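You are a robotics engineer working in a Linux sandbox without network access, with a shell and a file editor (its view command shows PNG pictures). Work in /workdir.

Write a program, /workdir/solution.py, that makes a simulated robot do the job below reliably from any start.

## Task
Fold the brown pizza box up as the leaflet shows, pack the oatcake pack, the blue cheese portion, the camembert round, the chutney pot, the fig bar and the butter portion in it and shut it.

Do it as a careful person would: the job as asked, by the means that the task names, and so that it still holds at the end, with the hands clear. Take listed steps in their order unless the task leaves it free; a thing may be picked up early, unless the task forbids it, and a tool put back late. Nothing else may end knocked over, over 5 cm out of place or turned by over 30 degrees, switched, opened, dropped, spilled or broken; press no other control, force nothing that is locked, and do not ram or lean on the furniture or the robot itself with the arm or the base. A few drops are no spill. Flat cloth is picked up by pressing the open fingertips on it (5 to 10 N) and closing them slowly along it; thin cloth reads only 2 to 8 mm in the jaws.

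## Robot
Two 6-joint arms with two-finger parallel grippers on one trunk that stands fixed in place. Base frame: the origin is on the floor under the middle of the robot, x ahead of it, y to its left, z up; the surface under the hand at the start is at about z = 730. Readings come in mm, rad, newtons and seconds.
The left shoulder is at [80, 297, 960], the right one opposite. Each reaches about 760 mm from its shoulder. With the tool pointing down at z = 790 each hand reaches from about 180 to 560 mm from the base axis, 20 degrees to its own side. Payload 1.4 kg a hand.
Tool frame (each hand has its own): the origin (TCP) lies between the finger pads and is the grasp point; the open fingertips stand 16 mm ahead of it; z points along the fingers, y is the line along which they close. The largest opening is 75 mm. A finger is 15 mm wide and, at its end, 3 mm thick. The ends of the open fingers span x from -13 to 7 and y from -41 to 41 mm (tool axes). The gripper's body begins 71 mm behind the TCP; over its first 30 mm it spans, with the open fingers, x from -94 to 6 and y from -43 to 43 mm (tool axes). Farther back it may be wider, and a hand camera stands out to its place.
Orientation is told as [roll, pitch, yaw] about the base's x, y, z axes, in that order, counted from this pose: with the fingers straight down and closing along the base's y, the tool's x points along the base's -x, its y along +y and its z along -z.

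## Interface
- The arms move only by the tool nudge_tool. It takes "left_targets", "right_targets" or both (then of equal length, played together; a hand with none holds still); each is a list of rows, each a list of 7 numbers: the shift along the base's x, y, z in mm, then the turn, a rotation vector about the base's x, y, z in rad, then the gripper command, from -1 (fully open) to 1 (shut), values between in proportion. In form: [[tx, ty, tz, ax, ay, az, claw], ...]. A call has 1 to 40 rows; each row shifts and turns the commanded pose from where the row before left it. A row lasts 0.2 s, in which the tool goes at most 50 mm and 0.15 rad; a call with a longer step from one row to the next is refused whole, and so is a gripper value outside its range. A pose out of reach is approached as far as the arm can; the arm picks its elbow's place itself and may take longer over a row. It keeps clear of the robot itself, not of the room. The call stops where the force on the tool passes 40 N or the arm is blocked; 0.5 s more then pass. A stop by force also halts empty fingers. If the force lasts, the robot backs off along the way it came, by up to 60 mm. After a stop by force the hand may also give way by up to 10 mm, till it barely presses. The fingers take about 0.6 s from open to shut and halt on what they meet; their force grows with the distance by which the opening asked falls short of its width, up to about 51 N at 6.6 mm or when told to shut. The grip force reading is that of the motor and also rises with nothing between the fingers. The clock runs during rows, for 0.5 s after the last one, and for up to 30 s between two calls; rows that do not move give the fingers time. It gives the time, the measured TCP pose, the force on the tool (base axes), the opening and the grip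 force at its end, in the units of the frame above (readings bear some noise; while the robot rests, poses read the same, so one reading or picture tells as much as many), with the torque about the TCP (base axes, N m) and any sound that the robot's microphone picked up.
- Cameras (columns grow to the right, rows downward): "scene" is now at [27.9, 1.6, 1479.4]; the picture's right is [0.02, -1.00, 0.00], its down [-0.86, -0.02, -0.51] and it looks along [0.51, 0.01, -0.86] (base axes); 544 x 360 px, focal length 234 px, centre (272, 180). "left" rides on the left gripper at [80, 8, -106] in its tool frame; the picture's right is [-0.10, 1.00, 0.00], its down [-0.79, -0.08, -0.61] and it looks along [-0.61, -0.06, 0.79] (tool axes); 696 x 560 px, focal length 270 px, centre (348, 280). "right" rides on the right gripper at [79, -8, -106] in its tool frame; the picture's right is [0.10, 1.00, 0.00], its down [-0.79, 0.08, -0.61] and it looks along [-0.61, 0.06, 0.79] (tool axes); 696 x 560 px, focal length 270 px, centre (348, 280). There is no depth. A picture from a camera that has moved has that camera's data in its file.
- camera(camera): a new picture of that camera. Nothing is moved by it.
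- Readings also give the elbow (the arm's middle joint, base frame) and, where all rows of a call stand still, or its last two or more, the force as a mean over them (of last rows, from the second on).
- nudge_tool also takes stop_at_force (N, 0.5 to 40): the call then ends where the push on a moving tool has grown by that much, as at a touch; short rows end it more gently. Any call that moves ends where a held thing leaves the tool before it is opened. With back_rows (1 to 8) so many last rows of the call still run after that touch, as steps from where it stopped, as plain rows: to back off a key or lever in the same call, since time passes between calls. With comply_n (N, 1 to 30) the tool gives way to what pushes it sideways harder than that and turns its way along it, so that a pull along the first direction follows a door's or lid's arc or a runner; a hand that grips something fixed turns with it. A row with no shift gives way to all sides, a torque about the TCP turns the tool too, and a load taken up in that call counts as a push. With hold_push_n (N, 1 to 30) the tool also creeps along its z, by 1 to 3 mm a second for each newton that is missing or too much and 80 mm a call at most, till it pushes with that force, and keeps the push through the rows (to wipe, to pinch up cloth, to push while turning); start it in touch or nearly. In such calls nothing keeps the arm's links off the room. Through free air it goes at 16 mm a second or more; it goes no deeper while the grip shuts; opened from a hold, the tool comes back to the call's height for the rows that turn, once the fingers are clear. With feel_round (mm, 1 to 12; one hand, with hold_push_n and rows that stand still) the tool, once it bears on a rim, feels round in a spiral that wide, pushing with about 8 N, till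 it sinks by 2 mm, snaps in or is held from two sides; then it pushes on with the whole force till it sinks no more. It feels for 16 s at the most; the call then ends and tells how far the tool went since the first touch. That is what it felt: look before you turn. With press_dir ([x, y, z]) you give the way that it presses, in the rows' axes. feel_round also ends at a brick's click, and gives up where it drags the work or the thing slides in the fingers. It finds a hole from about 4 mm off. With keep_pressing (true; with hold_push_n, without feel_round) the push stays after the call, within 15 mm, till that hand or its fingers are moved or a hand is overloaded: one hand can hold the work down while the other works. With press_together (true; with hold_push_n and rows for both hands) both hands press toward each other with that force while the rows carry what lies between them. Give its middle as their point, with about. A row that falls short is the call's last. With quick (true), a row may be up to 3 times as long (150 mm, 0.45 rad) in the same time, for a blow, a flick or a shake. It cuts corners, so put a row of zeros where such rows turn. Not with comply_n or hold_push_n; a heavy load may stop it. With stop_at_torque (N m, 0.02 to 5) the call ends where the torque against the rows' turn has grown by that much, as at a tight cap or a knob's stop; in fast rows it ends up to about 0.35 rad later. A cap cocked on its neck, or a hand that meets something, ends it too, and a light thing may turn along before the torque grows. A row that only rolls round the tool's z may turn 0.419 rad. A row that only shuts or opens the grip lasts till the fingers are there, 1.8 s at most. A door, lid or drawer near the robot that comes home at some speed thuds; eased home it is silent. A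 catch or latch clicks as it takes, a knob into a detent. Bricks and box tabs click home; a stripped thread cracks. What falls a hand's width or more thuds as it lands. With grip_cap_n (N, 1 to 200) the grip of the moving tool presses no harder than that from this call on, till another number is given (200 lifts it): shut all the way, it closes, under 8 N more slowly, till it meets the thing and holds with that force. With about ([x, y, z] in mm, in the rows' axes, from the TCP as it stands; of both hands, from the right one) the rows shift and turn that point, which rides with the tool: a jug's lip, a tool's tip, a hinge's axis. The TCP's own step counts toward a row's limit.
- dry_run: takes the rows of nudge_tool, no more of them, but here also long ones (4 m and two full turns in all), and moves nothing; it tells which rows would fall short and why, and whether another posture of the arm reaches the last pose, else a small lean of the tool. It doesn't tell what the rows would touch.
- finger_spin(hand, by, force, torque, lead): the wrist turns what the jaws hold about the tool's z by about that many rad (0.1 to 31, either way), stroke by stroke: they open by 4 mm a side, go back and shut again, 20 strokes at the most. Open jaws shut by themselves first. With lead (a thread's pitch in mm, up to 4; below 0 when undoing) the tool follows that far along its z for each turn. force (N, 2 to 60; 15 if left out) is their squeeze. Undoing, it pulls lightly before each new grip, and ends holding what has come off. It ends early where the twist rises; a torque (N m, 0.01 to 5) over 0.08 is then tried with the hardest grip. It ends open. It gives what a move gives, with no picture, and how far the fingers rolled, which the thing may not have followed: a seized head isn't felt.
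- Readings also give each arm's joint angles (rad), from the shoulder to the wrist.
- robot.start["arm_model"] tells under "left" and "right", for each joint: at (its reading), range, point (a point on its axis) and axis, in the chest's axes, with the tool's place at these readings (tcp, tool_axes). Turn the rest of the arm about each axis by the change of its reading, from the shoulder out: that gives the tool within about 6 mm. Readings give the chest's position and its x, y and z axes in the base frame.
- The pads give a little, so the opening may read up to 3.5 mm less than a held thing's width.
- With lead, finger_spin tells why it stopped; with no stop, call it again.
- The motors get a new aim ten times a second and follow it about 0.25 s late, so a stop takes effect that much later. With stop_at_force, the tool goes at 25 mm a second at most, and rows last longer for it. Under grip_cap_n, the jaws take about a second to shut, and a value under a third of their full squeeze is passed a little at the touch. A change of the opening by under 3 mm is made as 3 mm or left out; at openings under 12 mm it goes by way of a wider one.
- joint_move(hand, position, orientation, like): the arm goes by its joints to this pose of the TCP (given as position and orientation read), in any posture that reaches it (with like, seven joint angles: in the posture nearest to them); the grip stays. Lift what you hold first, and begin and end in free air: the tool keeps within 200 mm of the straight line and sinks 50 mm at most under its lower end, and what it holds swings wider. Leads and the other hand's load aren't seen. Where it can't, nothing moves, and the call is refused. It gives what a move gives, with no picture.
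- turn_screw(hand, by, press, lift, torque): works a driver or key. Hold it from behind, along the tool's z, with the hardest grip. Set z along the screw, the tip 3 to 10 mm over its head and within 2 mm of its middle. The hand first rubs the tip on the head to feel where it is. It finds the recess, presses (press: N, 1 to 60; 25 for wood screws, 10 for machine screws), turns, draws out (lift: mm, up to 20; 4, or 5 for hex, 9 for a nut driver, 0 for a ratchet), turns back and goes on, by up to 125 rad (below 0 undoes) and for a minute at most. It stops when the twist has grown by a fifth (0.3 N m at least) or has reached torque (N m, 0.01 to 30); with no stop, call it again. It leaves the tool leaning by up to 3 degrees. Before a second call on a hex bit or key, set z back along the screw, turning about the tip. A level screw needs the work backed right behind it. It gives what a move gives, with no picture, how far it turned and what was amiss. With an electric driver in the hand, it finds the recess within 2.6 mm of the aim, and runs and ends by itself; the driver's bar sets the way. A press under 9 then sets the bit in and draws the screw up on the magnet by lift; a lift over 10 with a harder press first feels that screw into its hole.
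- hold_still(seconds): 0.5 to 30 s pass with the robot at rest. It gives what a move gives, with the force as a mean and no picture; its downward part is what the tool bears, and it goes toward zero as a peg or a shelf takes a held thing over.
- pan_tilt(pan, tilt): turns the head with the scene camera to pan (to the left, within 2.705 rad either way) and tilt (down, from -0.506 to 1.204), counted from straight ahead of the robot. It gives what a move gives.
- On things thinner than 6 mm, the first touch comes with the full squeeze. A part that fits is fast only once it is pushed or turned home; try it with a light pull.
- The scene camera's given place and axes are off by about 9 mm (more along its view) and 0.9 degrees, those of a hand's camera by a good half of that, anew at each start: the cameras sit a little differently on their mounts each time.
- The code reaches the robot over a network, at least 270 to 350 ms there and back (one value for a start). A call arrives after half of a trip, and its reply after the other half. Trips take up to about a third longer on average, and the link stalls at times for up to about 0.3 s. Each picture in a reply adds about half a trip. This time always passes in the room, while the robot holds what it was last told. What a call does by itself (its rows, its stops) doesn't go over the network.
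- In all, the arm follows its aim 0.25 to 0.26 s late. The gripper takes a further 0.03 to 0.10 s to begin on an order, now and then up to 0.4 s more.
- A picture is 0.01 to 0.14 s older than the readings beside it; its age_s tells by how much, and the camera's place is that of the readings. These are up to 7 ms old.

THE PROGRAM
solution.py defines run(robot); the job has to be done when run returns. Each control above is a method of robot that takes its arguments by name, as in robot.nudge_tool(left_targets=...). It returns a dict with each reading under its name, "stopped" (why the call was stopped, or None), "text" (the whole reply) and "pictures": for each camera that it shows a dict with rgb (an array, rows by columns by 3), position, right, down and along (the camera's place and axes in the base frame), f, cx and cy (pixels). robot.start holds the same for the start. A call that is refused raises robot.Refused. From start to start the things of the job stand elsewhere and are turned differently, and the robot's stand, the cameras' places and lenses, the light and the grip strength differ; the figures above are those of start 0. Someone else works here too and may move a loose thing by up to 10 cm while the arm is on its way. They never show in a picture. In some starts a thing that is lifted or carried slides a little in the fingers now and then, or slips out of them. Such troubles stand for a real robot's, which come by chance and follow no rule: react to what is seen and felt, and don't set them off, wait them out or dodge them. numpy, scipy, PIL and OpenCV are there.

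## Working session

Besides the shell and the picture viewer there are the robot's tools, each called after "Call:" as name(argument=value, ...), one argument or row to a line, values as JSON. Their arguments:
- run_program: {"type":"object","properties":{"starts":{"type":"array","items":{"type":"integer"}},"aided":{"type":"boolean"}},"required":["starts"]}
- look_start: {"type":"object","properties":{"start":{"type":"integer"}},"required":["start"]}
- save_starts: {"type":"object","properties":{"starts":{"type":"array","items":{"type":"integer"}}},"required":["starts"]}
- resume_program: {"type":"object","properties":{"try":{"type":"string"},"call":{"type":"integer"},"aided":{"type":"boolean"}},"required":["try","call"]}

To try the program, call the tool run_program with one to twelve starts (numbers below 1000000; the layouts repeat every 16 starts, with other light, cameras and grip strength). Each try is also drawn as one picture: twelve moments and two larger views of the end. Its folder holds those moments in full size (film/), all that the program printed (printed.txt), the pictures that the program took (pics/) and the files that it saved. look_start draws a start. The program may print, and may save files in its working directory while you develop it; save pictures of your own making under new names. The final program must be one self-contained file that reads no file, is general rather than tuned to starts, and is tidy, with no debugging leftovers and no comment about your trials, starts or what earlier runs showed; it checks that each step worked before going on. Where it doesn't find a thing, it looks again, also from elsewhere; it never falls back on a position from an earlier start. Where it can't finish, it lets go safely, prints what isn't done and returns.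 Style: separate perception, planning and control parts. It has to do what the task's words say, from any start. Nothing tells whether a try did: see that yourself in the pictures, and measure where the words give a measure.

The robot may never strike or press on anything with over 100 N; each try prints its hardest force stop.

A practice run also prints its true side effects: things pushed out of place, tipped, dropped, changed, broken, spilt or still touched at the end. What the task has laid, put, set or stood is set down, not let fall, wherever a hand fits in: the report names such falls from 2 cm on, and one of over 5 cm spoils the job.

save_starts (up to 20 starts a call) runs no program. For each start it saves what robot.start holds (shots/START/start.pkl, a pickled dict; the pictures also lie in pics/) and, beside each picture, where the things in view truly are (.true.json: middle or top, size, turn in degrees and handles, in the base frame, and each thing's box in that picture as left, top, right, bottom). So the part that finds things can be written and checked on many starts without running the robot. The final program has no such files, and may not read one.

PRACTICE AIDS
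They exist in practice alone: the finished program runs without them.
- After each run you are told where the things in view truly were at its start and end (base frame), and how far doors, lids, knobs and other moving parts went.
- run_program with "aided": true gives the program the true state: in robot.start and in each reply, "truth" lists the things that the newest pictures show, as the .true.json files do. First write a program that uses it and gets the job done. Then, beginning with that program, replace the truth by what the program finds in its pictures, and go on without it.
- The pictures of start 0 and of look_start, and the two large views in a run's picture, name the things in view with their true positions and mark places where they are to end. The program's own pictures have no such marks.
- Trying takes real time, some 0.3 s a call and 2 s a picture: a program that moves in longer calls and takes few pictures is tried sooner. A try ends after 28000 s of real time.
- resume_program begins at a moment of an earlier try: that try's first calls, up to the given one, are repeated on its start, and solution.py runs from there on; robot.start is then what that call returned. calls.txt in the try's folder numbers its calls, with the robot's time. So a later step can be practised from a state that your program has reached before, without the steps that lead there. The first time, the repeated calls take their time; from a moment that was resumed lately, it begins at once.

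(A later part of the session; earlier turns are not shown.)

```bash
cd /workdir; sed -n 1,330p src/e_plan.py
```

```text
# ====================================================================================== planning

class Frame:
    """The box's axes at a place (x, y, yaw)."""

    def __init__(self, place):
        self.place, self.R = np.array(place, float), turn(UP, place[2])
        self.origin, self.X, self.Y = np.array([place[0], place[1], TABLE]), self.R[:, 0], self.R[:, 1]

    def at(self, x, y, z):
        return self.origin + self.R @ (x, y, z)

    def local(self, points):
        return (points - self.origin) @ self.R

    def front_tool(self, roll, lean):
        """Jaws across the front wall; the fingers point to the front by `roll`, away from the robot by `lean`."""
        along = (self.Y * sin(roll) - UP * cos(roll)) * cos(lean) + self.X * sin(lean)
        return tool_axes(along, self.Y * cos(roll) + UP * sin(roll))

    def on_lid(self, back, lid, x, along, height):
        """A point of the lid for these angles of back wall and lid, `height` off its inner face."""
        wall, top, normal = (np.array([0, -cos(a), sin(a)]) for a in (back, back + lid, back + lid + 90))
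        return self.at(*(np.array([x, -99.2, CARD / 2]) + 49 * wall + along * top + height * normal))

    def on_flap(self, lid, flap, x, along):
        """A point of the flap for these angles of lid and flap, with the back wall up."""
        return self.on_lid(89, lid, x, PANELS['lid'].length + along * cos(flap), along * sin(flap))


class Crease:
    """The spot where a crease of the lying blank is worked, and the finger that stands inside it."""

    SPOTS = {'near side': (-94, 0, -1), 'far side': (94, 0, 1), 'inner': (-16, 151.5, -1), 'flap': (-25, -336.5, 1),
             'near wing': (-89.6, -257, -1), 'far wing': (89.6, -257, 1)}

    def __init__(self, name, place):
        frame, (x, y, self.finger) = Frame(place), self.SPOTS[name]
        self.name, self.length = name, PANELS[name].length
        self.point, self.out = frame.at(x, y, CARD), frame.R @ PANELS[name].out
        self.axis = cross(self.out, UP)

    def tool(self, roll, lean=0):
        """Jaws across the crease, rolled the way that the panel folds."""
        return tool_axes(self.out * sin(roll) - UP * cos(roll), -self.finger * self.out) @ turn(EY, -lean)

    def astride(self, roll, height, aside=0):
        """Tool pose with the fingertips `height` up a panel that stands at 90 + roll degrees."""
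        R = self.tool(roll)
        return self.point - UP * CARD / 2 - height * R[:, 2] - aside * self.finger * R[:, 1], R

    def place_for(self, x, yaw):
        """The box's place that has this spot at x, and at its present y."""
        return np.r_[(x, self.point[1]) - (turn(UP, yaw) @ [*self.SPOTS[self.name][:2], 0])[:2], yaw]


class Site:
    """Places for the box that suit the arms' reach and keep clear of the table's edge, the tray and the back."""

    def __init__(self, edge, back, tray):
        self.edge = edge
        self.near_crease = max(edge - 4, 314)
        far_x, near_x = np.clip(back - 150, edge + 55, 405), max(edge + 100, 400)
        self.walls = np.array([far_x, min(-220, tray - 232), 0])
        self.front = np.array([near_x, min(-130, tray - 232), 0])
        lid_y = min(-90, tray - 135)
        self.rolled = np.array([near_x, max(self.front[1], min(lid_y, -130)), 0])
        skew = -8 if lid_y < -150 else 0
        self.near_wing = np.array([(max(edge + 8, 312) if edge > 265 else 326) + 89.6 - 4.4 * skew, lid_y, skew])
        self.far_wing = np.array([far_x, lid_y, skew])
        self.packing = np.array([max(edge + 95, 405), lid_y, 0])


def first(options, test):
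    for option in options:
        if test(option):
            return option
    raise Interrupted('out of reach')


class Bench:
    """What all steps share: looking, going about, moving the box and trying again."""

    PARK = {'left': (np.array([300, 370, 930.0]), upright(0)), 'right': (np.array([270, -560, 930.0]), upright(-30))}

    def __init__(self, robot):
        self.body = Body(robot)
        self.left, self.right = self.body.hands
        self.belief = Belief({hand.name: hand.nominal for hand in self.body.hands})
        self.foods, self.site, self.doubts, self.located, self.carried = foods(), None, {}, False, None
        for hand in self.body.hands:
            if hand.name in robot.start['pictures']:
                self.belief.check_mount(self.body.shoot(hand, robot.start['pictures'][hand.name]))
        self.calibrate()

    @property
    def frame(self):
        return Frame(self.belief.place)

    def calibrate(self):
        for hand in self.body.hands:
            hand.calibrate(*self.belief.true_arm(hand.name))

    def persist(self, step, tries):
        """Repeat a step till it reports that it is done; after a mishap, free the hands first."""
        mishap = False
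        for _ in range(tries):
            try:
                if mishap:
                    self.free_hands()
                mishap = False
                if step():
                    return True
            except (Interrupted, ValueError):
                mishap = True
        return False

    def free_hands(self):
        for hand in self.body.hands:
            hand.cancel()
        for hand in self.body.hands:
            if hand.aim.squeeze or hand.tip()[0][2] < TABLE + 150:
                self.body.withdraw(hand)
        self.belief.loosen(10, 3)
        self.park(self.left)

    def travel(self, hand, point, R, width=None, finger=0):
        if hand.adrift and not hand.rows and hand.tip()[0][2] > TABLE + HOVER - 20:
            self.body.regain(hand)
        turns, shifts = panel_poses(self.belief.place, self.belief.angles)
        box = np.einsum('nij,nj->ni', turns[EDGE_PANEL], EDGE_POINT) + shifts[EDGE_PANEL]
        box = box[(box[:, 2] > TABLE + 30) & self.located]
        hand.travel(point, R, width, finger, np.r_[np.c_[box, np.full(len(box), 2)], self.body.other(hand).spheres()])

    def hover(self, hand, point, heading):
        for veer in (0, -25, 25, -50, 50, -75):
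            with suppress(Interrupted):
                return self.travel(hand, point, hand.leaned(point, upright(heading + veer)), None if hand.aim.squeeze else 60)
        raise Interrupted('out of reach')

    def front_pose(self, hand, points, roll, least=6):
        """Jaws across the front wall, leaning no more than it takes to reach all the points."""
        frame = self.frame
        return frame.front_tool(roll, first(range(least, 70, 2), lambda a: all(hand.reaches(p, frame.front_tool(roll, a - 2)) for p in points)))

    def park(self, hand):
        if norm(hand.aimed_tip()[0] - self.PARK[hand.name][0]) > 30:
            self.travel(hand, *self.PARK[hand.name])
            self.body.play()

    def stand_clear(self):
        self.free_hands()
        self.park(self.right)
        return True

    def expect(self, name, angle, low=None, high=None):
        """Note what a crease should be at now; with a range, it is sought there at the next inspection."""
        self.belief.set_angle(name, angle, 3)
        self.doubts.pop(name, None)
        if low is not None:
            self.doubts[name] = (low, high)

    def look(self, hand, measure=()):
        """Update the belief from where the hand is, and seek the named creases. Gives the shot, or None."""
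        unknown = {name: span for name, span in self.doubts.items() if name in measure}
        others = {name: span for name, span in self.doubts.items() if name not in measure}
        for _ in range(2):
            shot = self.body.shoot(hand)
            self.belief.check_mount(shot)
            if self.belief.track(shot, unknown, others):
                self.doubts = others
                self.calibrate()
                return shot
        return None

    def inspect(self, hand, spot, heading, measure=()):
        """Look at the box with the fingertips at a spot of its frame; search for it if it isn't there."""
        for _ in range(2):
            point = self.frame.at(*spot)
            self.hover(hand, np.maximum(point, (250, -999, 0)), self.belief.place[2] + heading)
            shot = self.look(hand, measure)
            if shot:
                return shot
            self.search()
        raise Interrupted('box not recognised')

    def confirm(self, hand):
        """Look from where the hand is, before it acts."""
        if not self.look(hand):
            self.free_hands()
            self.search()
            raise Interrupted('box not where expected')

    def search(self):
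        """Find the box from high up, wherever it lies on the table."""
        self.park(self.left)
        for x, y, heading in ((380, -270, 0), (370, -170, 10), (340, -380, 15)):
            self.hover(self.right, np.array([x, y, 985.0]), heading)
            shot = self.body.shoot(self.right)
            if self.belief.find(shot, np.arange(280, 640, 8.0), np.arange(-420, 40, 8.0), np.arange(-45, 40, 3.0), self.doubts):
                self.located = True
                self.calibrate()
                return shot
        raise Interrupted('box not found')

    def food_shot(self, hand):
        shot = self.body.shoot(hand)
        camera, tool, _ = self.belief.camera(shot)
        shot.mask_robot(camera, tool)
        return shot, camera

    def scout(self, wanted):
        """Look for foods over the tray's side of the table, from one place after another; gives those that were found."""
        best = dict.fromkeys(wanted, (None, 0.4))
        for x, y, heading in ((370, 130, -20), (420, 210, -10), (330, 20, -20), (300, 200, 10), (420, 60, -60)):
            unsure = [food for food in wanted if best[food][1] < 0.52]
            if unsure:
                self.hover(self.left, np.array([x, y, 930.0]), heading)
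                shot, camera = self.food_shot(self.left)
                for food in unsure:
                    best[food] = max(best[food], food.seek(shot, camera, spots_around((460, 130), 250)), key=lambda fit: fit[1])
        for food in wanted:
            food.place = best[food][0]
        return [food for food in wanted if food.place is not None]

    def survey(self):
        """Find box, foods and table edge; the views from all sides also calibrate the arms."""
        shots = [self.search(), self.inspect(self.right, (-20, -150, 115), 70)]
        self.hover(self.left, np.array([370, 130, 945.0]), -20)
        shots += [self.inspect(self.right, (-30, -90, 95), -30), self.look(self.left) or self.food_shot(self.left)[0]]
        places = np.array([food.place[:2] for food in self.scout(self.foods)], 'f4')
        if len(places) < 4:
            return False
        centre, size, angle = cv2.minAreaRect(places)
        tray = cv2.boxPoints((centre, np.add(size, 100), angle))[:, 1].min()
        turns, shifts = panel_poses(self.belief.place, self.belief.angles)
        blank = EDGE_POINT @ turns[0].T + shifts[0]
        edge = table_edge([(shot, self.belief.camera(shot)[0]) for shot in shots])
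        self.site = Site(edge, blank[:, 0].max(), max(tray, blank[:, 1].max()))
        self.park(self.left)
        return True

    def drag(self, shift):
        """Slide the flat blank under a fingertip."""
        hand, start = self.right, self.frame.at(-35, -55, CARD)
        end = start + 1.1 * shift
        facing = upright(hand.bearing(start))
        R, last = hand.leaned(start + 3 * UP, hand.leaned(start + HOVER * UP, facing)), hand.leaned(end, facing)
        self.travel(hand, start + HOVER * UP, R, 12)
        hand.go(start + 6 * UP, speed=90)
        hand.go(start, force=-9 * UP)
        hand.go(start + 4 * unit(shift), force=3.5 * unit(shift) - 9 * UP)
        hand.go(end, last, force=3.5 * unit(shift) - 9 * UP, speed=50)
        hand.rest(1)
        hand.go()
        hand.go(end + HOVER * UP, hand.leaned(end + HOVER * UP, last))
        self.body.play()
        self.belief.place[:2] += shift[:2]
        self.belief.loosen(6 + 0.15 * norm(shift), 3)

    def grip_side(self, name, y, roll, lean=0):
        """Take a standing side wall by its faces."""
        hand, crease = self.right, Crease(name, self.belief.place)
        point = crease.point + y * self.frame.Y + 20 * UP
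        lean = first(range(lean, -20, -3), lambda a: all(hand.reaches(point + z * UP, crease.tool(roll, a), 0, 50) for z in (0, 52)))
        self.travel(hand, point + 52 * UP + 3 * crease.out, crease.tool(roll, lean), 50)
        hand.go(point + 3 * crease.out, speed=80)
        hand.go(point, width=3, squeeze=SHUT)
        hand.rest(4)
        self.body.play(cap=200)
        if not hand.holds(1, 10):
            raise Interrupted('missed the side wall')
        self.expect(name, 89)

    def shift(self, hands, end, start=None):
        """Carry the held box over the table to another place."""
        start = self.frame if start is None else Frame(start)
        way = end - start.place
        count = int(norm(way * [1, 1, 5]) / 20) + 1
        for hand in hands:
            (point, R), force = hand.aimed_tip(hand.aim.finger), hand.aim.force
            for share in np.arange(1, count + 1) / count:
                frame = Frame(start.place + way * share)
                hand.go(frame.at(*start.local(point)), frame.R @ start.R.T @ R, force=force, speed=200)
            hand.rest(1)
        self.belief.place[:] = end
        self.belief.loosen(4, 1 + 0.15 * abs(way[2]))

    def let_go(self, hand, width=40):
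        hand.go()
        hand.go(width=width)
        hand.rest(1)
        point, R = hand.aimed_tip(hand.aim.finger)
        point = np.r_[point[:2], max(TABLE + HOVER + 4, point[2] + 20)]
        hand.go(point, hand.leaned(point, R))
        self.body.play(cap=200)

    def leeway(self, place, slack):
        """Twice the slack for a place to which the box has been carried already."""
        return np.multiply(slack, 2 if np.array_equal(place, self.carried) else 1)

    def astray(self, place, slack=(18, 30, 7)):
        return (abs(self.belief.place - place) > self.leeway(place, slack)).any()

    def carry(self, place):
        """Move the box by its near side wall."""
        self.grip_side('near side', 20, -1)
        self.shift([self.right], place)
        self.let_go(self.right)
        self.carried = place
        self.expect('near side', 84)


class Folder:
    """Folds the blank as the leaflet shows."""

    PINCHES = [(17, 6, 0.3), (21, 6, 0.1), (14, 4, 0.3)]    # squeeze, inward pull and share of the push, try by try

    # The inner fingertip's marks for the front strip: y, z, roll, width, and push along y and z. The front wall is
    # raised by its own face, let spring back and met again with open jaws. Then the fingertip presses close beside
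    # the narrow rim, so that the rim folds over the ears before the inner wall comes down.
    UNDER_STRIP = [(217, 40, -42, 0, 0, 0), (213, 7, -42, 0, 0, 0), (170, 8, -44, 0, -1.5, 0)]
    FRONT_UP = [(143, 22, -50, 0, -2.5, 3), (126, 36, -54, 0, -4, 2), (102, 40, -55, 0, -5, -1.5)]
    AGAIN = [(135, 42, -55, 0, 0, 0), (162, 46, -55, 0, 0, 0), (166, 64, -55, 50, 0, 0), (128, 66, -55, 50, -1.5, 0), (96, 66, -55, 50, -4, -0.5)]
    OVER_RIM = [(80, 70, -55, 50, -5.5, -1), (72, 66, -56, 52, -5, -2.5)]
    TO_HINGE = (91, 62, -65, 22, -4, -3)
    ON_RIM = [(89, 58, -62, 22, -4, -8), (87, 54, -56, 33, -7, -11)]
    RIM_DOWN = [(85, 48, -48, 28, -4.5, -15), (85, 46, -48, 26, -3, -19), (85, 44, -48, 26, -2, -22)]
```

```bash
cd /workdir; sed -n 331,640p src/e_plan.py
```

```text
    INNER_DOWN = [(81, 38, -30, 26, -4, -15), (78, 22, -4, 23, -2, -7)]
    STROKES = [(2, 12, 19), (2, 10, 18), (4, 14, 22), (0, 8, 16), (4, 10, 18), (2, 15, 23)]    # roll, grip and push for the tabs

    # The right fingertip's marks on the lid: angles of back wall and lid, distance from the crease, push forward and down.
    LOWERING = [(90, 36, 122, 1, 2), (90, 48, 105, 1, 2.5), (90, 58, 85, 0, 3), (90, 65, 66, -0.5, 3.8)]
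    RIGHTING = [(62, 50, 48, 2, 1), (76, 54, 50, 3, 2), (90, 57, 54, 3, 3.2), (90, 62, 66, 0, 3.2)]

    # The flap's way in: how far the lid has gone from where it was found to its last angle, the flap's angle, the left push
    # inward and down, the right push forward and down, and the number of steps to this mark.
    FLAP = 78    # the angle to which it springs back
    TUCKING = [(0, FLAP, 0, 0, -0.5, 3.8, 0), (0, 88, 2.2, 1, 0.7, 3.5, 3), (0, 106, 6, 1.5, 4, 4.1, 4), (1, 106, 6, 1, 4, 4.5, 10)]

    def __init__(self, bench):
        self.bench, self.body, self.belief = bench, bench.body, bench.belief
        self.left, self.right = bench.left, bench.right
        self.overfolds, self.lifts, self.just_lifted = dict.fromkeys(NAMES, 0), dict.fromkeys(NAMES, 0), None
        self.tucked = False

    def measure(self, name):
        """The angle of a crease of the lying blank, seen from where its panel isn't edge on."""
        x, y, _ = Crease.SPOTS[name]
        outside = 20 if 'far' in name else -60 if 'near' in name else 100
        spot = np.array([x, y, HOVER + 6]) + outside * PANELS[name].out
        self.bench.inspect(self.right, spot, 0 if name in ('inner', 'flap') else 90, [name])
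        return self.belief.angle(name)

    def land(self, crease, inset, roll, push, load, width):
        """Press the inner finger on the card beside a crease, the outer one beyond the panel's edge."""
        hand, point = self.right, crease.point - inset * crease.out
        self.bench.travel(hand, point + (HOVER - 5) * UP, crease.tool(roll), width, crease.finger)
        hand.go(point + 20 * UP, speed=80)
        hand.rest(1)
        self.body.settle(hand, cap=200)
        hand.go(point + 2 * UP, speed=35)
        hand.rest(1)
        hand.go(point, force=-push * UP, load=load * crease.finger)
        self.body.play()
        self.belief.loosen(9, 2.5)

    def leave(self, crease, roll, width):
        hand = self.right
        point = hand.aimed_tip(crease.finger)[0]
        hand.go(point, crease.tool(roll), hand.width, 2, force=-6 * UP)
        hand.go(width=width, force=-6 * UP)
        hand.go(point + 5 * UP)
        hand.go(point + HOVER * UP, crease.tool(0))
        self.body.play(cap=200)

    def lift(self, crease, inset=18, top=24):
        """Pinch a flat panel's edge against the finger that pins the card, and roll it off the table."""
        hand, (cap, pull, load) = self.right, self.PINCHES[self.lifts[crease.name] % len(self.PINCHES)]
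        self.lifts[crease.name] += 1
        self.bench.expect(crease.name, 12, 0, 72 if self.lifts[crease.name] > 2 else 40)
        self.land(crease, inset, -4, 21, load - 0.1, min(crease.length + inset + 10, 75))
        hand.go(width=crease.length + inset - 2, squeeze=8, force=-21 * UP - pull * crease.out, load=load * crease.finger)
        hand.rest(2)
        self.body.play(cap=cap)
        hand.go(R=crease.tool(8), width=hand.width, squeeze=25, force=-21 * UP - pull * crease.out, swing=0.14)
        hand.go(R=crease.tool(top), force=-19 * UP - 2 * crease.out, swing=0.25)
        self.body.play()
        self.leave(crease, top - 12, 75)

    def roll_up(self, crease, angle, top=52, inset=8):
        """Hold a lifted panel between its edge and its crease, and roll it further."""
        hand, out = self.right, crease.out
        top = first(range(top, 20, -2), lambda roll: hand.reaches(crease.point, crease.tool(roll + 1), crease.finger, 45))
        width = inset + crease.length * cos(angle + 3) + 1.5 * sin(angle)
        self.bench.expect(crease.name, 28, 0, 72)
        self.land(crease, inset, -3, 19, 0.6 if angle < 15 else 1, min(width + 18, 75))
        hand.go(crease.point - (inset - 3) * out, width=width, squeeze=10, force=-19 * UP - 2 * out)
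        hand.rest(3)
        self.body.play(cap=11)
        hand.go(R=crease.tool(0.4 * top), width=hand.width, squeeze=25, force=-18 * UP - out, moment=0.25 * crease.axis, swing=0.3)
        self.body.play(cap=14)
        hand.go(R=crease.tool(top), width=hand.width, squeeze=25, force=-15 * UP, moment=0.4 * crease.axis, swing=0.25)
        self.body.play(cap=17)
        self.leave(crease, top - 22, 68)

    def bend_over(self, crease, angle, top, work, end):
        """Take a half-raised panel by its faces and, with the box at `work`, bend it so far over that it
        springs back to upright. The box is left at `end`."""
        hand, name, length = self.right, crease.name, crease.length
        roll = first(np.arange(max(-14, angle - 92), 12, 2), lambda r: all(hand.reaches(*crease.astride(r, h, 20)) for h in (10, 70)))
        gap = 90 + roll - angle
        inner, outer = -8 if angle < 60 else -18, max(length * sin(gap), 0) + 18
        low = max(outer * np.tan(rad(-roll)) + 1, 4)
        height = np.clip(length * (1 - cos(gap)) + low - 3, 10, length - 20)
        if angle > 60:
            low = height = length - 26
        point, R = crease.astride(roll, low, (inner + outer) / 2)
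        self.bench.travel(hand, point + 64 * UP, R, outer - inner)
        hand.go(point + 40 * UP, speed=70)
        hand.rest(1)
        self.body.settle(hand, cap=200)
        self.bench.expect(name, angle, 0, 100)
        self.belief.loosen(8, 2)
        hand.go(point, speed=45)
        hand.go(force=-2 * UP)
        hand.go(*crease.astride(roll, height), 3, SHUT, force=-5 * UP, moment=0.4 * crease.axis, speed=70)
        hand.rest(5)
        self.body.play()
        if not hand.holds(1.2, 12):
            return self.bench.let_go(hand, 70)
        for r in (max(roll, 4), 13, 22):
            hand.go(*crease.astride(r, height), force=-2 * UP, moment=0.4 * crease.axis)
        if work is not None:
            self.bench.shift([hand], work)
            crease = Crease(name, work)
        enough, top = min(top - 10, 40), first(range(top, 20, -1), lambda r: hand.reaches(*crease.astride(r + 1, height)))
        for r in np.linspace(22, top, 7)[1:]:
            hand.go(*crease.astride(r, height), force=-6 * UP, moment=0.7 * crease.axis)
        self.body.wait(10)
        self.overfolds[name] += hand.holds(1.2, 12) and hand.tip()[1][:, 2] @ crease.out > sin(enough)
        for r in np.linspace(top, 15, 7)[1:]:
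            hand.go(*crease.astride(r, height), force=-UP * r / top * 3)
        self.bench.shift([hand], end)
        hand.go(*Crease(name, end).astride(4, height))
        self.bench.let_go(hand)
        self.bench.expect(name, 85, 55, 100)

    def work_on(self, name, top, work, end):
        """One pass on a flat panel, by how far it has got; True once it stands."""
        crease, angle = Crease(name, self.belief.place), self.belief.angle(name)
        lifted, self.just_lifted = self.just_lifted == name, None
        if lifted:
            self.roll_up(crease, np.clip(angle, 8, 16))
        elif angle < 17:
            self.lift(crease)
            self.just_lifted = name
        elif angle < 23:
            self.roll_up(crease, angle)
        else:
            self.bend_over(crease, angle, top, work, end)

    def stands(self, name, good=70):
        """Whether a panel has been bent over and stays up; one that isn't good yet gets another go."""
        angle, overfolds = self.measure(name), self.overfolds[name]
        return overfolds > 2 or overfolds > 0 and angle > (good if overfolds == 1 else min(good, 70))

    def near_side(self):
        name, site = 'near side', self.bench.site
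        if self.stands(name):
            return True
        crease = Crease(name, self.belief.place)
        miss = site.near_crease + 10 - crease.point[0]
        if self.belief.angle(name) < 50 and not -22 < miss < 12:
            return self.bench.drag(np.array([miss, -8, 0]))
        work = np.array([max(site.edge + 40, 360), site.walls[1], 0])
        self.work_on(name, 56, work, site.walls)

    def far_side(self):
        if self.stands('far side'):
            return True
        if self.bench.astray(self.bench.site.walls, (22, 45, 12)):
            return self.bench.carry(self.bench.site.walls)
        self.work_on('far side', 58, None, self.bench.site.walls)

    def pin(self, spot, bearings):
        """Press the blank down with a left fingertip, the hand slanting out of the right one's way."""
        hand, point = self.left, self.bench.frame.at(*spot, CARD)
        ways = [turn(UP, bearing) @ self.bench.frame.X for bearing in bearings]
        R = first((tool_axes(out * sin(slant) - UP * cos(slant), -out) for out in ways for slant in range(48, 70, 3)),
                  lambda R: all(hand.reaches(point + p, R, 1, 26) for p in (10 * R[:, 2], HOVER * UP)))
        self.bench.travel(hand, point + HOVER * UP, R, 26, 1)
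        hand.go(point + 3 * UP, speed=90)
        hand.rest(1)
        hand.go(point, force=-8 * UP)
        self.body.play(slack=25)

    def turn_ear(self, name):
        """Take an ear from above and turn it in about its crease, far past square."""
        hand, frame = self.right, self.bench.frame
        sx, sy = np.sign(PANELS[name].outline.mean(0)[:2])
        found = self.belief.angle(name)

        def pose(lean, angle, rise=0):
            axis = UP * cos(lean) + sx * frame.X * sin(lean)
            ear = turn(axis, sx * sy * angle) @ (sy * frame.Y)
            return frame.at(94 * sx, 95.5 * sy, CARD / 2) + 22 * axis + 42 * ear + rise * UP, tool_axes(-axis, cross(sx * ear, axis))

        lean = first(np.arange(4 if sx < 0 else 0, -12, -2), lambda a: all(hand.reaches(*pose(a, *p)) for p in ((40, 0), (85, 50))))
        start = first(found + np.arange(0, 20, 2), lambda a: all(hand.reaches(*pose(lean, a, z)) for z in (0, 50)))
        top = first(range(150, 110, -3), lambda a: hand.reaches(*pose(lean, a)))
        self.bench.travel(hand, *pose(lean, start, 50), 45 + 1.5 * (start - found))
        hand.go(*pose(lean, start), speed=80)
        hand.go(width=3, squeeze=10)
        hand.rest(3)
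        self.body.play(cap=18)
        self.bench.expect(name, found, -15, 100)
        self.belief.loosen(3, 1)
        if not hand.holds(1, 10):
            return self.bench.let_go(hand, 45)
        for angle in np.arange(top, start, -7.5)[::-1]:
            hand.go(*pose(lean, angle), moment=-0.15 * sx * sy * pose(lean, 0)[1][:, 2], swing=0.7)
        self.body.wait(12 if sy > 0 else 2)
        for angle in np.arange(top, 84, -7.5)[1:]:
            hand.go(*pose(lean, angle), swing=0.7)
        hand.rest(1)
        self.body.play()
        held = hand.holds(1, 10)
        self.bench.let_go(hand, 28)
        self.bench.expect(name, *((86, 60, 100) if held else (found, -15, 100)))

    def ears(self, side, spot, bearings):
        """Turn both ears of a side in, with the blank pinned at a spot."""
        bench, names = self.bench, (side + ' front ear', side + ' back ear')
        bench.inspect(self.right, (0, -60, HOVER + 20), 90, names[:1])
        if names[1] in bench.doubts:
            bench.inspect(self.right, (0, -30, HOVER + 20), -80, names)
        open_ears = [name for name in names if self.belief.angle(name) < 66]
        if not open_ears:
            return True
        if bench.astray(bench.site.walls):
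            return bench.carry(bench.site.walls)
        bench.hover(self.right, bench.frame.at(0, -70, HOVER + 20), 90)
        self.pin(spot, bearings)
        for name in open_ears:
            bench.confirm(self.right)
            self.turn_ear(name)
        self.left.go()
        self.left.go(self.left.aimed_tip(1)[0] + HOVER * UP)
        bench.park(self.left)

    def near_ears(self):
        return self.ears('near', (70, 185), (-100, -90))

    def far_ears(self):
        site = self.bench.site
        return self.ears('far', (max(site.edge + 30 - site.walls[0], -60), 142), (-44, -52, -60, -68))

    def front_edge(self):
        """Raise the end of the front strip, so that a finger gets under it."""
        angle = self.measure('inner') + self.belief.angle('rim')
        crease = Crease('inner', self.belief.place)
        if angle > 14:
            return True
        self.belief.set_angle('rim', 3, 3)
        if angle < 7:
            self.lift(crease, 14, 36)
        else:
            self.roll_up(crease, angle, 42, 9)

    def front_wall(self):
        """While the right hand holds the near side upright, roll the front strip over the ears and seat its tabs."""
        bench, hand, site = self.bench, self.left, self.bench.site
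        bench.inspect(self.right, (-30, -20, HOVER + 10), 90)
        bench.grip_side('far side', -10, 6)
        bench.let_go(self.right, 30)
        self.belief.loosen(3, 1)
        bench.inspect(self.right, (-30, -20, HOVER + 10), 90)
        bench.grip_side('near side', -45, 0, 22)
        bench.shift([self.right], site.front)
        self.press_side()
        bench.travel(hand, bench.frame.at(-5, 225, HOVER), bench.frame.front_tool(-42, 8), 0, -1)
        bench.confirm(self.right)
        if 'front' not in bench.doubts:
            bench.confirm(hand)
        self.body.heard = ''
        bench.expect('front', 45, 0, 100)
        for marks in (self.UNDER_STRIP, self.FRONT_UP, self.AGAIN):
            self.sweep(marks)
        if bench.astray(site.rolled, (99, 50, 99)):
            self.right.go(force=5 * bench.frame.Y - 3 * UP)
            self.body.play()
            bench.shift([self.right, hand], site.rolled)
            self.press_side()
            bench.look(self.right)
        latched = self.fold_rim() and self.seat_tabs()
        bench.let_go(hand, 36 if latched else 75)
        bench.park(hand)
        if latched:
            for name, angle in (('front', 90), ('rim', 86), ('inner', 94), ('near side', 89), ('far side', 89)):
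                bench.expect(name, angle)
            self.right.go(moment=-0.25 * bench.frame.Y)
            bench.shift([self.right], site.near_wing)
        bench.let_go(self.right)
        return latched

    def press_side(self):
        frame = self.bench.frame
        self.right.go(force=2.5 * frame.Y - 14 * UP, moment=0.15 * frame.Y)

    def sweep(self, marks, rise=0):
        """Lead the inner left fingertip through these marks; gives the y and z at which it ends."""
        hand, frame = self.left, self.bench.frame
        lean = first(range(6, 50, 2), lambda a: all(hand.reaches(frame.at(-5, y, z), frame.front_tool(roll, a - 2), -1, width + 15)
                                                    for y, z, roll, width, *_ in marks))
        for y, z, roll, width, along, up in marks:
            hand.go(frame.at(-5, y, z + rise), frame.front_tool(roll, lean), width, finger=-1, force=along * frame.Y + up * UP, speed=60)
            hand.rest(1)
            if y < 200:
                self.body.play()
        return frame.local(hand.tip(-1)[0])[1:]

    def fold_rim(self):
        """Fold rim and inner wall over; tells whether the jaws end astride the double wall."""
        sunk = max(self.bench.frame.local(self.left.tip(-1)[0])[2] - 78, 0)
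        for rise in (0, 5, 10):
            self.sweep(self.OVER_RIM, -sunk)
            if self.sweep([self.TO_HINGE], rise)[1] > 59:
                break
        self.sweep(self.ON_RIM)
        for mark in self.RIM_DOWN:
            if self.sweep([mark])[1] < 46:
                break
        y, z = self.sweep(self.INNER_DOWN)
        return y < 88 and z < 36

    def seat_tabs(self):
        """Squeeze the double wall flat at its foot, then ease the grip and stroke it down till both tabs have clicked."""
```

```bash
cd /workdir; sed -n 641,920p src/e_plan.py
```

```text
        hand, frame = self.left, self.bench.frame
        for stroke, (roll, cap, push) in enumerate(self.STROKES):
            R = self.bench.front_pose(hand, [frame.at(-5, 96, z) for z in (4, 32)], roll)
            try:
                if stroke:
                    hand.go(force=-2 * UP)
                    hand.go(width=36)
                    hand.rest(1)
                    hand.go(frame.at(-5, 96, 30), R, finger=0, speed=40)
                    hand.rest(1)
                hand.go(frame.at(-5, 76, 16), R, 40, finger=-1, force=-2 * UP, speed=40)
                hand.rest(1)
                self.body.play(cap=200)
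                hand.go(frame.at(-5, 96, 12), width=8, squeeze=SHUT, finger=0, force=-frame.Y - UP, speed=40)
                hand.rest(6)
                self.body.play()
                if frame.local(hand.tip()[0])[1] > 115:
                    return False
                hand.rest(2)
                hand.go(frame.at(-5, 96, 6), force=-frame.Y - push * UP, speed=40)
                hand.rest(4)
                self.body.play(cap=cap)
            except Interrupted:
                hand.cancel()
                self.press_side()
                self.body.play(cap=200)
            if self.body.heard.count('click') >= 2:
                return True
        return 'click' in self.body.heard

    def flap(self):
        site = self.bench.site
        if self.stands('flap', 62):
            return True
        if self.bench.astray(site.near_wing, (35, 60, 15)):
            return self.bench.carry(site.near_wing)
        self.work_on('flap', 40, None, site.near_wing)

    def near_wing(self):
        name, site = 'near wing', self.bench.site
        if self.stands(name, 84):
            return True
        crease = Crease(name, self.belief.place)
        miss = abs(crease.point[0] - Crease(name, site.near_wing).point[0])
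        if miss > self.bench.leeway(site.near_wing, 14) or not self.right.reaches(crease.point + HOVER * UP, crease.tool(-4), crease.finger, 75):
            return self.bench.carry(site.near_wing)
        self.work_on(name, 61, crease.place_for(np.clip(site.edge - 55, 220, 258), -10 if site.edge > 310 else -3), site.far_wing)

    def far_wing(self):
        site = self.bench.site
        if self.stands('far wing', 84):
            return True
        if self.bench.astray(site.far_wing, (22, 60, 12)):
            return self.bench.carry(site.far_wing)
        self.work_on('far wing', 60, None, site.packing)

    def hold_front(self):
        """Clamp the front wall with the left hand, keep the box off the tray, and press it on the table."""
        hand, bench = self.left, self.bench
        for arrived in (False, True):
            frame = bench.frame
            point = frame.at(-5, 95, 26)
            bench.travel(hand, point + 52 * UP, bench.front_pose(hand, (point, point + 55 * UP), -2), 45)
            if not arrived:
                bench.confirm(hand)
        hand.go(point, speed=80)
        hand.go(width=9, squeeze=SHUT)
        hand.rest(3)
        self.body.play(cap=200)
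        if not hand.holds(5, 16):
            raise Interrupted('missed the front wall')
        excess = self.belief.place[1] - bench.site.packing[1]
        if excess > 12:
            hand.go(point - excess * frame.Y, force=-2 * frame.Y, speed=50)
            hand.rest(2)
            self.body.play()
        felt = frame.local(hand.tip()[0])[1] - 95.7
        self.belief.place[:2] += felt * frame.Y[:2]
        self.belief.loosen(3, 1)
        hand.go(point + felt * frame.Y, force=-10 * UP)
        self.body.play()

    def back_wall(self):
        """Swing the lid up by its near wing, which folds the back wall; it then stands half open."""
        bench, hand = self.bench, self.right
        if 'back' in bench.doubts:
            bench.inspect(hand, (-150, -120, 150), 0, ['back'])
            if self.belief.angle('back') + self.belief.angle('lid') > 20:
                return True
        bench.inspect(hand, (0, -200, HOVER + 10), 90)
        if bench.astray(bench.site.packing, (25, 30, 9)):
            return bench.carry(bench.site.packing)
        self.hold_front()
        frame, start = bench.frame, self.belief.angle('back')

        def pose(angle, rise=0):
            """The wing pivots between the pads; late in the swing the hand rolls along, to keep clear of the flap."""
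            pivot = frame.on_lid(0.95 * angle, 0.05 * angle, -91, 142, 31) + rise * UP
            tools = (turn(frame.X, roll) @ upright(frame.place[2] + 90) for roll in np.arange(min(10 - 0.15 * angle, 66 - angle), -30, -3))
            R = first(tools, lambda R: hand.reaches(pivot + 10 * R[:, 2], R))
            return pivot + 10 * R[:, 2], R

        bench.travel(hand, *pose(start, 55), 40)
        hand.go(*pose(start), speed=70)
        hand.go(width=3, squeeze=20)
        hand.rest(4)
        self.body.play(cap=16)
        if not hand.holds(1, 10):
            raise Interrupted('missed the wing')
        bench.expect('back', 30, 0, 70)
        self.belief.set_angle('lid', 0, 3)
        for angle in np.linspace(start, 82, 15)[1:]:
            hand.go(*pose(angle))
        self.body.wait(12)
        for angle in np.linspace(82, 40, 9)[1:]:
            hand.go(*pose(angle))
        hand.go(width=26)
        hand.rest(2)
        hand.go(hand.aimed_tip()[0] + 60 * (frame.Y * sin(40) + UP * cos(40)))
        self.body.play(cap=200)
        bench.let_go(self.left)
        self.belief.loosen(5, 1.5)

    def push_lid(self, back, lid, along, forward, down):
        """Lead the right fingertip to a point of the lid's outside, for these angles of back wall and lid."""
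        frame = self.bench.frame
        point = frame.on_lid(back, lid, -5, along, -4)
        R = self.bench.front_pose(self.right, [point], 62 - 0.48 * lid, 20)
        self.right.go(point, R, force=forward * frame.Y - down * UP, speed=80 if lid < 20 else 45)

    def stand_lid_up(self):
        """With the box clamped, push the lid from behind till it leans forward a little."""
        bench, left, right = self.bench, self.left, self.right
        self.hold_front()
        frame, back, lid = bench.frame, self.belief.angle('back'), self.belief.angle('lid')
        _, y, z = frame.local(frame.on_lid(back, lid, 0, 188, 0))
        start = frame.at(-5, min(y - 40, -300), np.clip(z - 30, 50, 110))
        bench.travel(right, start, bench.front_pose(right, [start], 62, 20), 0)
        bench.expect('back', 55, 0, 95)
        for angle in np.linspace(back + lid + 8, 90, 5):
            self.push_lid(angle, 0, 140, 0.5, 0)
        self.body.play()
        left.go(force=-10 * UP, moment=0.3 * frame.X)
        self.push_lid(90, 10, 138, 1, 0.5)
        self.push_lid(90, 20, 132, 0.5, 1.5)
        right.rest(2)
        self.body.play()
        left.go()
        left.go(width=30)
        left.rest(2)
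        left.go(frame.at(-5, 96, 58), speed=80)
        left.go(frame.at(-5, 100, 80), bench.front_pose(left, [frame.at(-5, 100, 80)], -18))

    def back_stop(self):
        """Set the left fingertips against the front wall, so that the box doesn't slide."""
        hand, frame = self.left, self.bench.frame
        R = self.bench.front_pose(hand, [frame.at(0, y, z) for y in (75, 135) for z in (38, 110)], -60)
        if hand.aimed_tip()[0][2] > TABLE + 100:
            self.bench.travel(hand, frame.at(0, 135, 85), R, 0)
        hand.go(frame.at(0, 135, 75), R, 0)
        hand.go(frame.at(0, 128, 38), speed=80)
        hand.go(frame.at(0, 103, 38), force=-frame.Y - 0.5 * UP, speed=40)
        hand.rest(2)
        self.body.play()

    def lower_lid(self, marks):
        """Press the lid down till the wings are in; the left hand then leaves the front wall, where it has felt the box's place."""
        frame = self.bench.frame
        self.back_stop()
        self.belief.loosen(6, 2)
        self.bench.expect('back', 45, 0, 95)
        for back, lid, *push in marks:
            self.push_lid(back, lid, *push)
            self.right.rest(2)
            self.body.play()
            if lid > 55 and (self.right.tip()[0] - self.right.aimed_tip()[0])[2] > 12:
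                raise Interrupted('a wing is caught')
            self.belief.set_angle('lid', max(0.665 * (lid - 15), self.belief.angle('lid')), 8)    # as it would spring back
        self.belief.place[:2] += np.clip(frame.local(self.left.tip()[0])[1] - 103, -3, 15) * frame.Y[:2]
        self.left.go(self.bench.frame.at(0, 130, 42))
        self.left.go(self.bench.frame.at(0, 135, 90))
        self.left.rest(2)

    def lid_angle(self):
        """How far the half-shut lid is down: roughly by the right fingertip, finely by the flap's lower edge."""
        frame, shot = self.bench.frame, self.body.shoot(self.left)
        _, y, z = frame.local(self.right.tip()[0])
        felt = 93.5 - deg(np.arctan2(z - 50.5, y + 99.2))
        angles = np.arange(min(felt, 70) - 10, 77, 0.25)
        lines = np.array([[frame.on_flap(lid, self.FLAP, x, PANELS['flap'].length) for x in range(-68, -20, 3)] for lid in angles])
        index, strength = lower_edge(shot, self.belief.camera(shot)[0], lines)
        return angles[index] if strength > 0.2 else min(felt, 76)

    def tuck_flap(self, lid, steeper):
        """Press the flap inward with the left fingertips and lead it down behind the front wall; tells whether it went in."""
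        left, right, frame = self.left, self.right, self.bench.frame
        spot = frame.on_flap(lid, self.FLAP, 0, 28)
        left.go(spot + 25 * frame.Y, speed=60)
        left.rest(1)
        self.body.settle(left)
        left.go(spot, speed=40)
        left.rest(2)
        self.body.play()
        self.belief.set_angle('lid', 47, 8)
        offset = right.aimed_tip()[0] - frame.on_lid(90, lid, -5, 66, -4)
        for start, end in zip(self.TUCKING, self.TUCKING[1:]):
            for share, flap, inward, down, forward, press, _ in np.linspace(start, end, end[-1] + 1)[1:]:
                angle = lid + share * (80.5 - lid)
                right.go(frame.on_lid(90, angle, -5, 66, -4) + offset, force=forward * frame.Y - press * UP)
                left.go(frame.on_flap(angle, flap, 0, 28), force=-inward * frame.Y - (down + steeper) * UP)
        self.push_lid(90, 86, 58, 4, 11)
        left.rest(2)
        left.go(force=-3 * frame.Y)
        right.rest(4)
        self.body.play()
        tucked = frame.local(right.tip()[0])[2] < 65
        left.go(frame.at(0, 125, 64 if tucked else 98), speed=50)
        if not tucked:
            self.push_lid(*self.RIGHTING[-1])
        self.body.play()
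        return tucked

    def tuck_in(self):
        """Push the lid over from behind, lower its wings into the box and tuck the flap in."""
        bench, right, marks = self.bench, self.right, self.LOWERING
        if self.belief.angle('lid') > 30:
            bench.inspect(self.left, (0, 120, 110), -60)
            start, marks = bench.frame.on_lid(45, 45, -5, 50, -25), self.RIGHTING
            bench.travel(right, start, bench.front_pose(right, [start], 45, 20), 0)
        else:
            self.stand_lid_up()
        for steeper in (0, 0.8, 1.6):
            self.lower_lid(marks)
            lid, marks = self.lid_angle(), self.RIGHTING[-1:]
            if lid < 60:
                self.push_lid(90, 68, 66, 0, 4.3)
                right.rest(3)
                lid = self.lid_angle()
            if self.tuck_flap(lid, steeper):
                return True
        raise Interrupted('the flap stays outside')

    def is_shut(self):
        """Look at the box from the front: no food may show, and no more than a slit under the lid."""
        bench, hand = self.bench, self.left
        view = bench.frame.at(0, 160, 130)
        hand.go(view, bench.front_pose(hand, [view], -45), 60)
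        self.body.wait(5)
        for name in ('back', 'near back ear', 'far back ear'):
            bench.expect(name, 89, 80, 95)
        self.belief.set_angle('lid', 91, 2)
        self.belief.loosen(5, 2)
        shot = bench.look(hand) or bench.food_shot(hand)[0]
        frame, camera = bench.frame, self.belief.camera(shot)[0]
        self.tucked = not shows_food(shot, camera, np.array([frame.at(*spot, 21) for spot in spots_around((0, 5), 88, 4)]))
        slit = np.array([[frame.at(x, 90, z) for x in range(-82, -20, 3)] for z in range(92, 50, -1)])
        return self.tucked and shadow_band(shot, camera, slit) <= 12

    def shut(self):
        """Tuck the lid in, and hold it pressed home till its creases have set."""
        bench, right = self.bench, self.right
        bench.park(right)
        if self.tucked:
            start = bench.frame.at(-5, -45, 95)
            bench.travel(right, start, bench.front_pose(right, [start], 19, 20), 0)
            self.push_lid(90, 84, 58, 0, 2)
        else:
            self.tucked = self.tuck_in()
        self.push_lid(90, 90, 58, 3, 17)
        self.body.wait(30)
        right.go()
        right.go(right.aimed_tip()[0] + 90 * UP - 50 * bench.frame.Y, speed=70)
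        shut = self.is_shut()
        if not self.tucked:
            self.belief.set_angle('back', 50, 8)
            self.belief.set_angle('lid', 47, 8)
        return shut
```

```bash
cd /workdir; cat src/f_pack.py; cat x1.py
```

```text
def finger_outline(width):
    """Points on the outside of the fingers, the gripper's body and its camera, in the tool frame."""
    zs = np.linspace(-65, 16, 12)
    lows, thicks = (np.interp(zs, [-65, -45, -15, 0, 16], v) for v in ([-94, -55, -30, -18, -6], [30, 20, 8, 5, 3]))
    points = [(x, s * (width / 2 + y), z) for z, low, thick in zip(zs, lows, thicks) for x, y in ((low, 2), (7, thick)) for s in (-1, 1)]
    return np.array(points + [(x, y, z) for x, z in ((-94, -71), (10, -71), (70, -102), (106, -104), (114, -135)) for y in (-50, 0, 50)])


class Grasp:
    """A way to take a food: the hand, whether the jaws span its length, and how far the fingers slant."""

    def __init__(self, bench, food, hand, lengthwise, pitch):
        self.bench, self.food, self.hand, self.lengthwise, self.pitch = bench, food, hand, lengthwise, pitch
        self.span = food.length if lengthwise else food.width

    def poses(self, place):
        """Fingertip poses that hold the food at a place, each with its cost."""
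        hand, centre = self.hand, np.r_[place[:2], Food.floor + self.food.height / 2]
        bearing = hand.bearing(centre)
        headings = bearing + np.array([0, -30, 30, -60, 60]) if self.food.round else place[2] + 90 * self.lengthwise + np.array([0, 180])
        for heading in headings:
            for lean in (0, 5, 10, 15):
                R = turn(turn(UP, bearing) @ EY, -lean) @ turn(UP, heading) @ turn(EY, -self.pitch) @ DOWN_POSE
                low = 1 + 7 * abs(R[2, 0]) + self.span / 2 * abs(R[2, 1])
                tip = np.r_[place[:2], Food.floor + low] + (15 * R[2, 0] + 3) * unit(R[:, 0] * [1, 1, 0])
                if hand.reaches(tip, R) and hand.reaches(np.r_[tip[:2], TABLE + HOVER + 10], R):
                    yield lean ** 2 / 20 + abs((heading - bearing + 180) % 360 - 180) / 90, tip, R
                    break

    def best(self, place, play, neighbours=()):
        """The cheapest pose at a place, where too little room for the jaws, opened by `play`, adds to the cost."""
        frame, options = self.bench.frame, []
        boxed = abs(frame.local(np.r_[place[:2], TABLE])).max() < 95
        for cost, tip, R in self.poses(place):
            points = tip + (finger_outline(self.span + play) - tip_offset(0, 0)) @ R.T
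            x, y, z = frame.local(points).T
            inside = np.minimum(92.5 - abs(x), np.minimum(89 - y, y + 94))
            walls = inside[(z < 54) & (inside > -25)] if boxed else -inside[z < 54] - 10
            lid = ((z + 1.4 * (y + 99)) / 1.7)[y < -99]
            room = min(99, *walls, *lid, *(food.distance(points[z < 22]) for food in neighbours))
            options.append((cost + max(5 - room, 0) ** 2 / 12, tip, R))
        return min(options, key=lambda p: p[0], default=(np.inf,))

    def pick(self):
        return self.best(self.food.place, 19, [food for food in self.bench.foods if food is not self.food and food.place is not None])

    def put(self, slot):
        frame = self.bench.frame
        return self.best(np.r_[frame.at(*slot, 0)[:2], frame.place[2] + 90], 9)


class Packer:
    """Moves the foods from the tray into the box."""

    SLOTS = [(51, -39), (0, -39), (51, 33), (-51, -39), (0, 33), (-51, 33)]

    def __init__(self, bench):
        self.bench, self.body = bench, bench.body
        self.packed, self.tried = [], []

    def grasps(self, food):
        for hand in self.body.hands:
            for lengthwise in (True,) if food.round else (True, False):
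                for pitch in (5, 15, 25, 33, 41, 50):
                    grasp = Grasp(self.bench, food, hand, lengthwise, pitch)
                    cost = grasp.pick()[0] + abs(pitch - 15) / 15 + (not lengthwise) + 2 * (hand is self.bench.right)
                    cost += self.tried.count((food, hand, lengthwise, pitch))
                    if cost < np.inf:
                        yield cost, grasp

    def plan(self, loose):
        """Share the free slots out among the loose foods; gives (grasp, slot) pairs, the farthest slot first."""
        if not loose:
            return []
        frame = self.bench.frame
        taken = np.array([frame.local(np.r_[food.place[:2], TABLE])[:2] for food in self.packed] + [(999, 999)])
        free = sorted(self.SLOTS, key=lambda slot: -norm((taken - slot) / (51, 72), axis=1).min())[:len(loose)]
        table = []
        for food in loose:
            grasps = sorted(self.grasps(food), key=lambda g: g[0])
            table.append([])
            for slot in free:
                best = (1e3, None)
                for cost, grasp in grasps:
                    if cost < best[0]:
                        best = min(best, (cost + grasp.put(slot)[0], grasp), key=lambda g: g[0])
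                table[-1].append(best)
        pairs = zip(*linear_sum_assignment([[cost for cost, _ in row] for row in table]))
        return sorted([(table[i][k][1], free[k]) for i, k in pairs if table[i][k][1]], key=lambda p: self.SLOTS.index(p[1]))

    def sight(self, hand, food):
        """Measure a food's place anew from where the hand is; a faint fit counts only where the food was expected."""
        place, quality = food.seek(*self.bench.food_shot(hand), spots_around(food.place, 16, 4))
        if quality < 0.28 or quality < 0.44 and norm(place[:2] - food.place[:2]) > 6:
            raise Interrupted('food not where expected')
        food.place = place

    def take(self, grasp):
        bench, hand, food = self.bench, grasp.hand, grasp.food
        self.tried.append((food, hand, grasp.lengthwise, grasp.pitch))
        bench.park(self.body.other(hand))
        for _ in range(3):
            before, pose = food.place.copy(), grasp.pick()[1:]
            if not pose:
                raise Interrupted('out of reach')
            bench.travel(hand, np.r_[pose[0][:2], TABLE + HOVER], pose[1], 75)
            self.sight(hand, food)
            if norm(food.place[:2] - before[:2]) < 12:
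                break
        pose = grasp.pick()[1:]
        if not pose:
            raise Interrupted('out of reach')
        tip, R = pose
        hand.go(tip + 28 * UP, R, min(grasp.span + 19, 75), speed=90)
        hand.rest(1)
        self.body.settle(hand, cap=200)
        hand.go(tip, speed=40)
        hand.go(force=-1.5 * UP)
        hand.rest(1)
        hand.go(width=grasp.span, squeeze=SHUT)
        hand.rest(9)
        self.body.play(cap=5)
        if not hand.holds(grasp.span - 6, grasp.span + 6):
            raise Interrupted('missed the food')
        hand.aim.width = hand.width

    def lower(self, hand, tip, R):
        """Bring the held food down to the floor; tells whether it got there."""
        hand.go(tip + 30 * UP, R, speed=70)
        hand.rest(1)
        self.body.settle(hand)
        hand.go(tip, speed=35)
        hand.go(force=-2 * UP)
        hand.rest(2)
        self.body.play()
        return hand.tip()[0][2] < tip[2] + 12

    def stow(self, grasp, slot):
        """Set the held food down in its slot, wherever the box is now; if that fails, set it back."""
        bench, hand, food = self.bench, grasp.hand, grasp.food
        searched = False
        for _ in range(5):
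            try:
                before, pose = bench.frame, grasp.put(slot)[1:]
                if not pose:
                    break
                bench.park(self.body.other(hand))
                bench.travel(hand, np.r_[pose[0][:2], TABLE + HOVER + 8], pose[1])
                if not bench.look(hand) and not searched:
                    searched = bench.search()
                elif norm(bench.frame.at(*slot, 0) - before.at(*slot, 0)) < 12:
                    if not self.lower(hand, *(grasp.put(slot)[1:] or pose)):
                        break
                    bench.let_go(hand, hand.width + 10)
                    food.place = np.r_[bench.frame.at(*slot, 0)[:2], bench.frame.place[2] + 90]
                    return self.packed.append(food)
            except Interrupted:
                hand.cancel()
                if not hand.holds(grasp.span - 6, grasp.span + 4):
                    raise
        _, tip, R = grasp.pick()
        bench.travel(hand, np.r_[tip[:2], TABLE + HOVER], R)
        self.lower(hand, tip, R)
        bench.let_go(hand, hand.width + 10)
        raise Interrupted('no room for the food')

    def take_stock(self):
        """See from above which foods lie in the box; one that wasn't put there has to show clearly."""
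        bench, found = self.bench, []
        bench.park(bench.right)
        for view, (spot, heading) in enumerate((((-20, 40, 130), -45), ((10, 60, 110), -90), ((-20, 0, 110), -10))):
            if not view or any(food not in found for food in self.packed):
                shot = bench.inspect(bench.left, spot, heading)
                spots = np.array([bench.frame.at(*spot, 0)[:2] for spot in spots_around((0, 0), 76, 4)])
                for food in bench.foods:
                    place, quality = food.seek(shot, bench.belief.camera(shot)[0], spots)
                    if food not in found and quality > (0.47 if food in self.packed else 0.58):
                        food.place = place
                        found.append(food)
        return found

    def pack(self):
        """Stow the loose foods. One that has fallen into the box is first taken again and set down properly."""
        boxed = self.take_stock()
        fallen = [food for food in boxed if food not in self.packed and sum(food in tried for tried in self.tried) < 5]
        self.packed = [food for food in boxed if food not in fallen]
        if len(self.packed) == len(self.bench.foods):
            return True
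        for grasp, slot in self.plan(fallen or self.bench.scout([food for food in self.bench.foods if food not in boxed])):
            self.take(grasp)
            self.stow(grasp, slot)


def job(bench, folder, packer):
    """The steps in their order: what each one does, its method, and how often it may be tried."""
    return [('find the things', bench.survey, 4),
            ('fold the near side up', folder.near_side, 24), ('fold the far side up', folder.far_side, 24),
            ('turn the near ears in', folder.near_ears, 8), ('lift the front strip', folder.front_edge, 12),
            ('turn the far ears in', folder.far_ears, 8), ('roll the front wall', folder.front_wall, 5),
            ('fold the flap', folder.flap, 20), ('fold the near wing', folder.near_wing, 24),
            ('fold the far wing', folder.far_wing, 24), ('raise the back wall', folder.back_wall, 6),
            ('pack the foods', packer.pack, 16), ('shut the lid', folder.shut, 4)]


def work(bench, steps):
    for index, (_, step, tries) in enumerate(steps):
        if not bench.persist(step, tries):
            print('Not done:', '; '.join(name for name, *_ in steps[index:]))
            break
    else:
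        print('The box is folded, packed and shut.')
    bench.persist(bench.stand_clear, 3)


def run(robot):
    bench = Bench(robot)
    work(bench, job(bench, Folder(bench), Packer(bench)))
def last_looks(D):
    if D.t<1590 and D.bench.belief.angle('lid')>25:
        D.bench.belief.set_angle('lid',90,5); D.bench.belief.set_angle('back',90,3); D.bench.doubts={}
        with suppress(Interrupted): D.bench.search()
def batch(robot):
    dev_run(robot,limit=1600,tries={'roll':3,'shut':2,'raise':4},last=last_looks)
```

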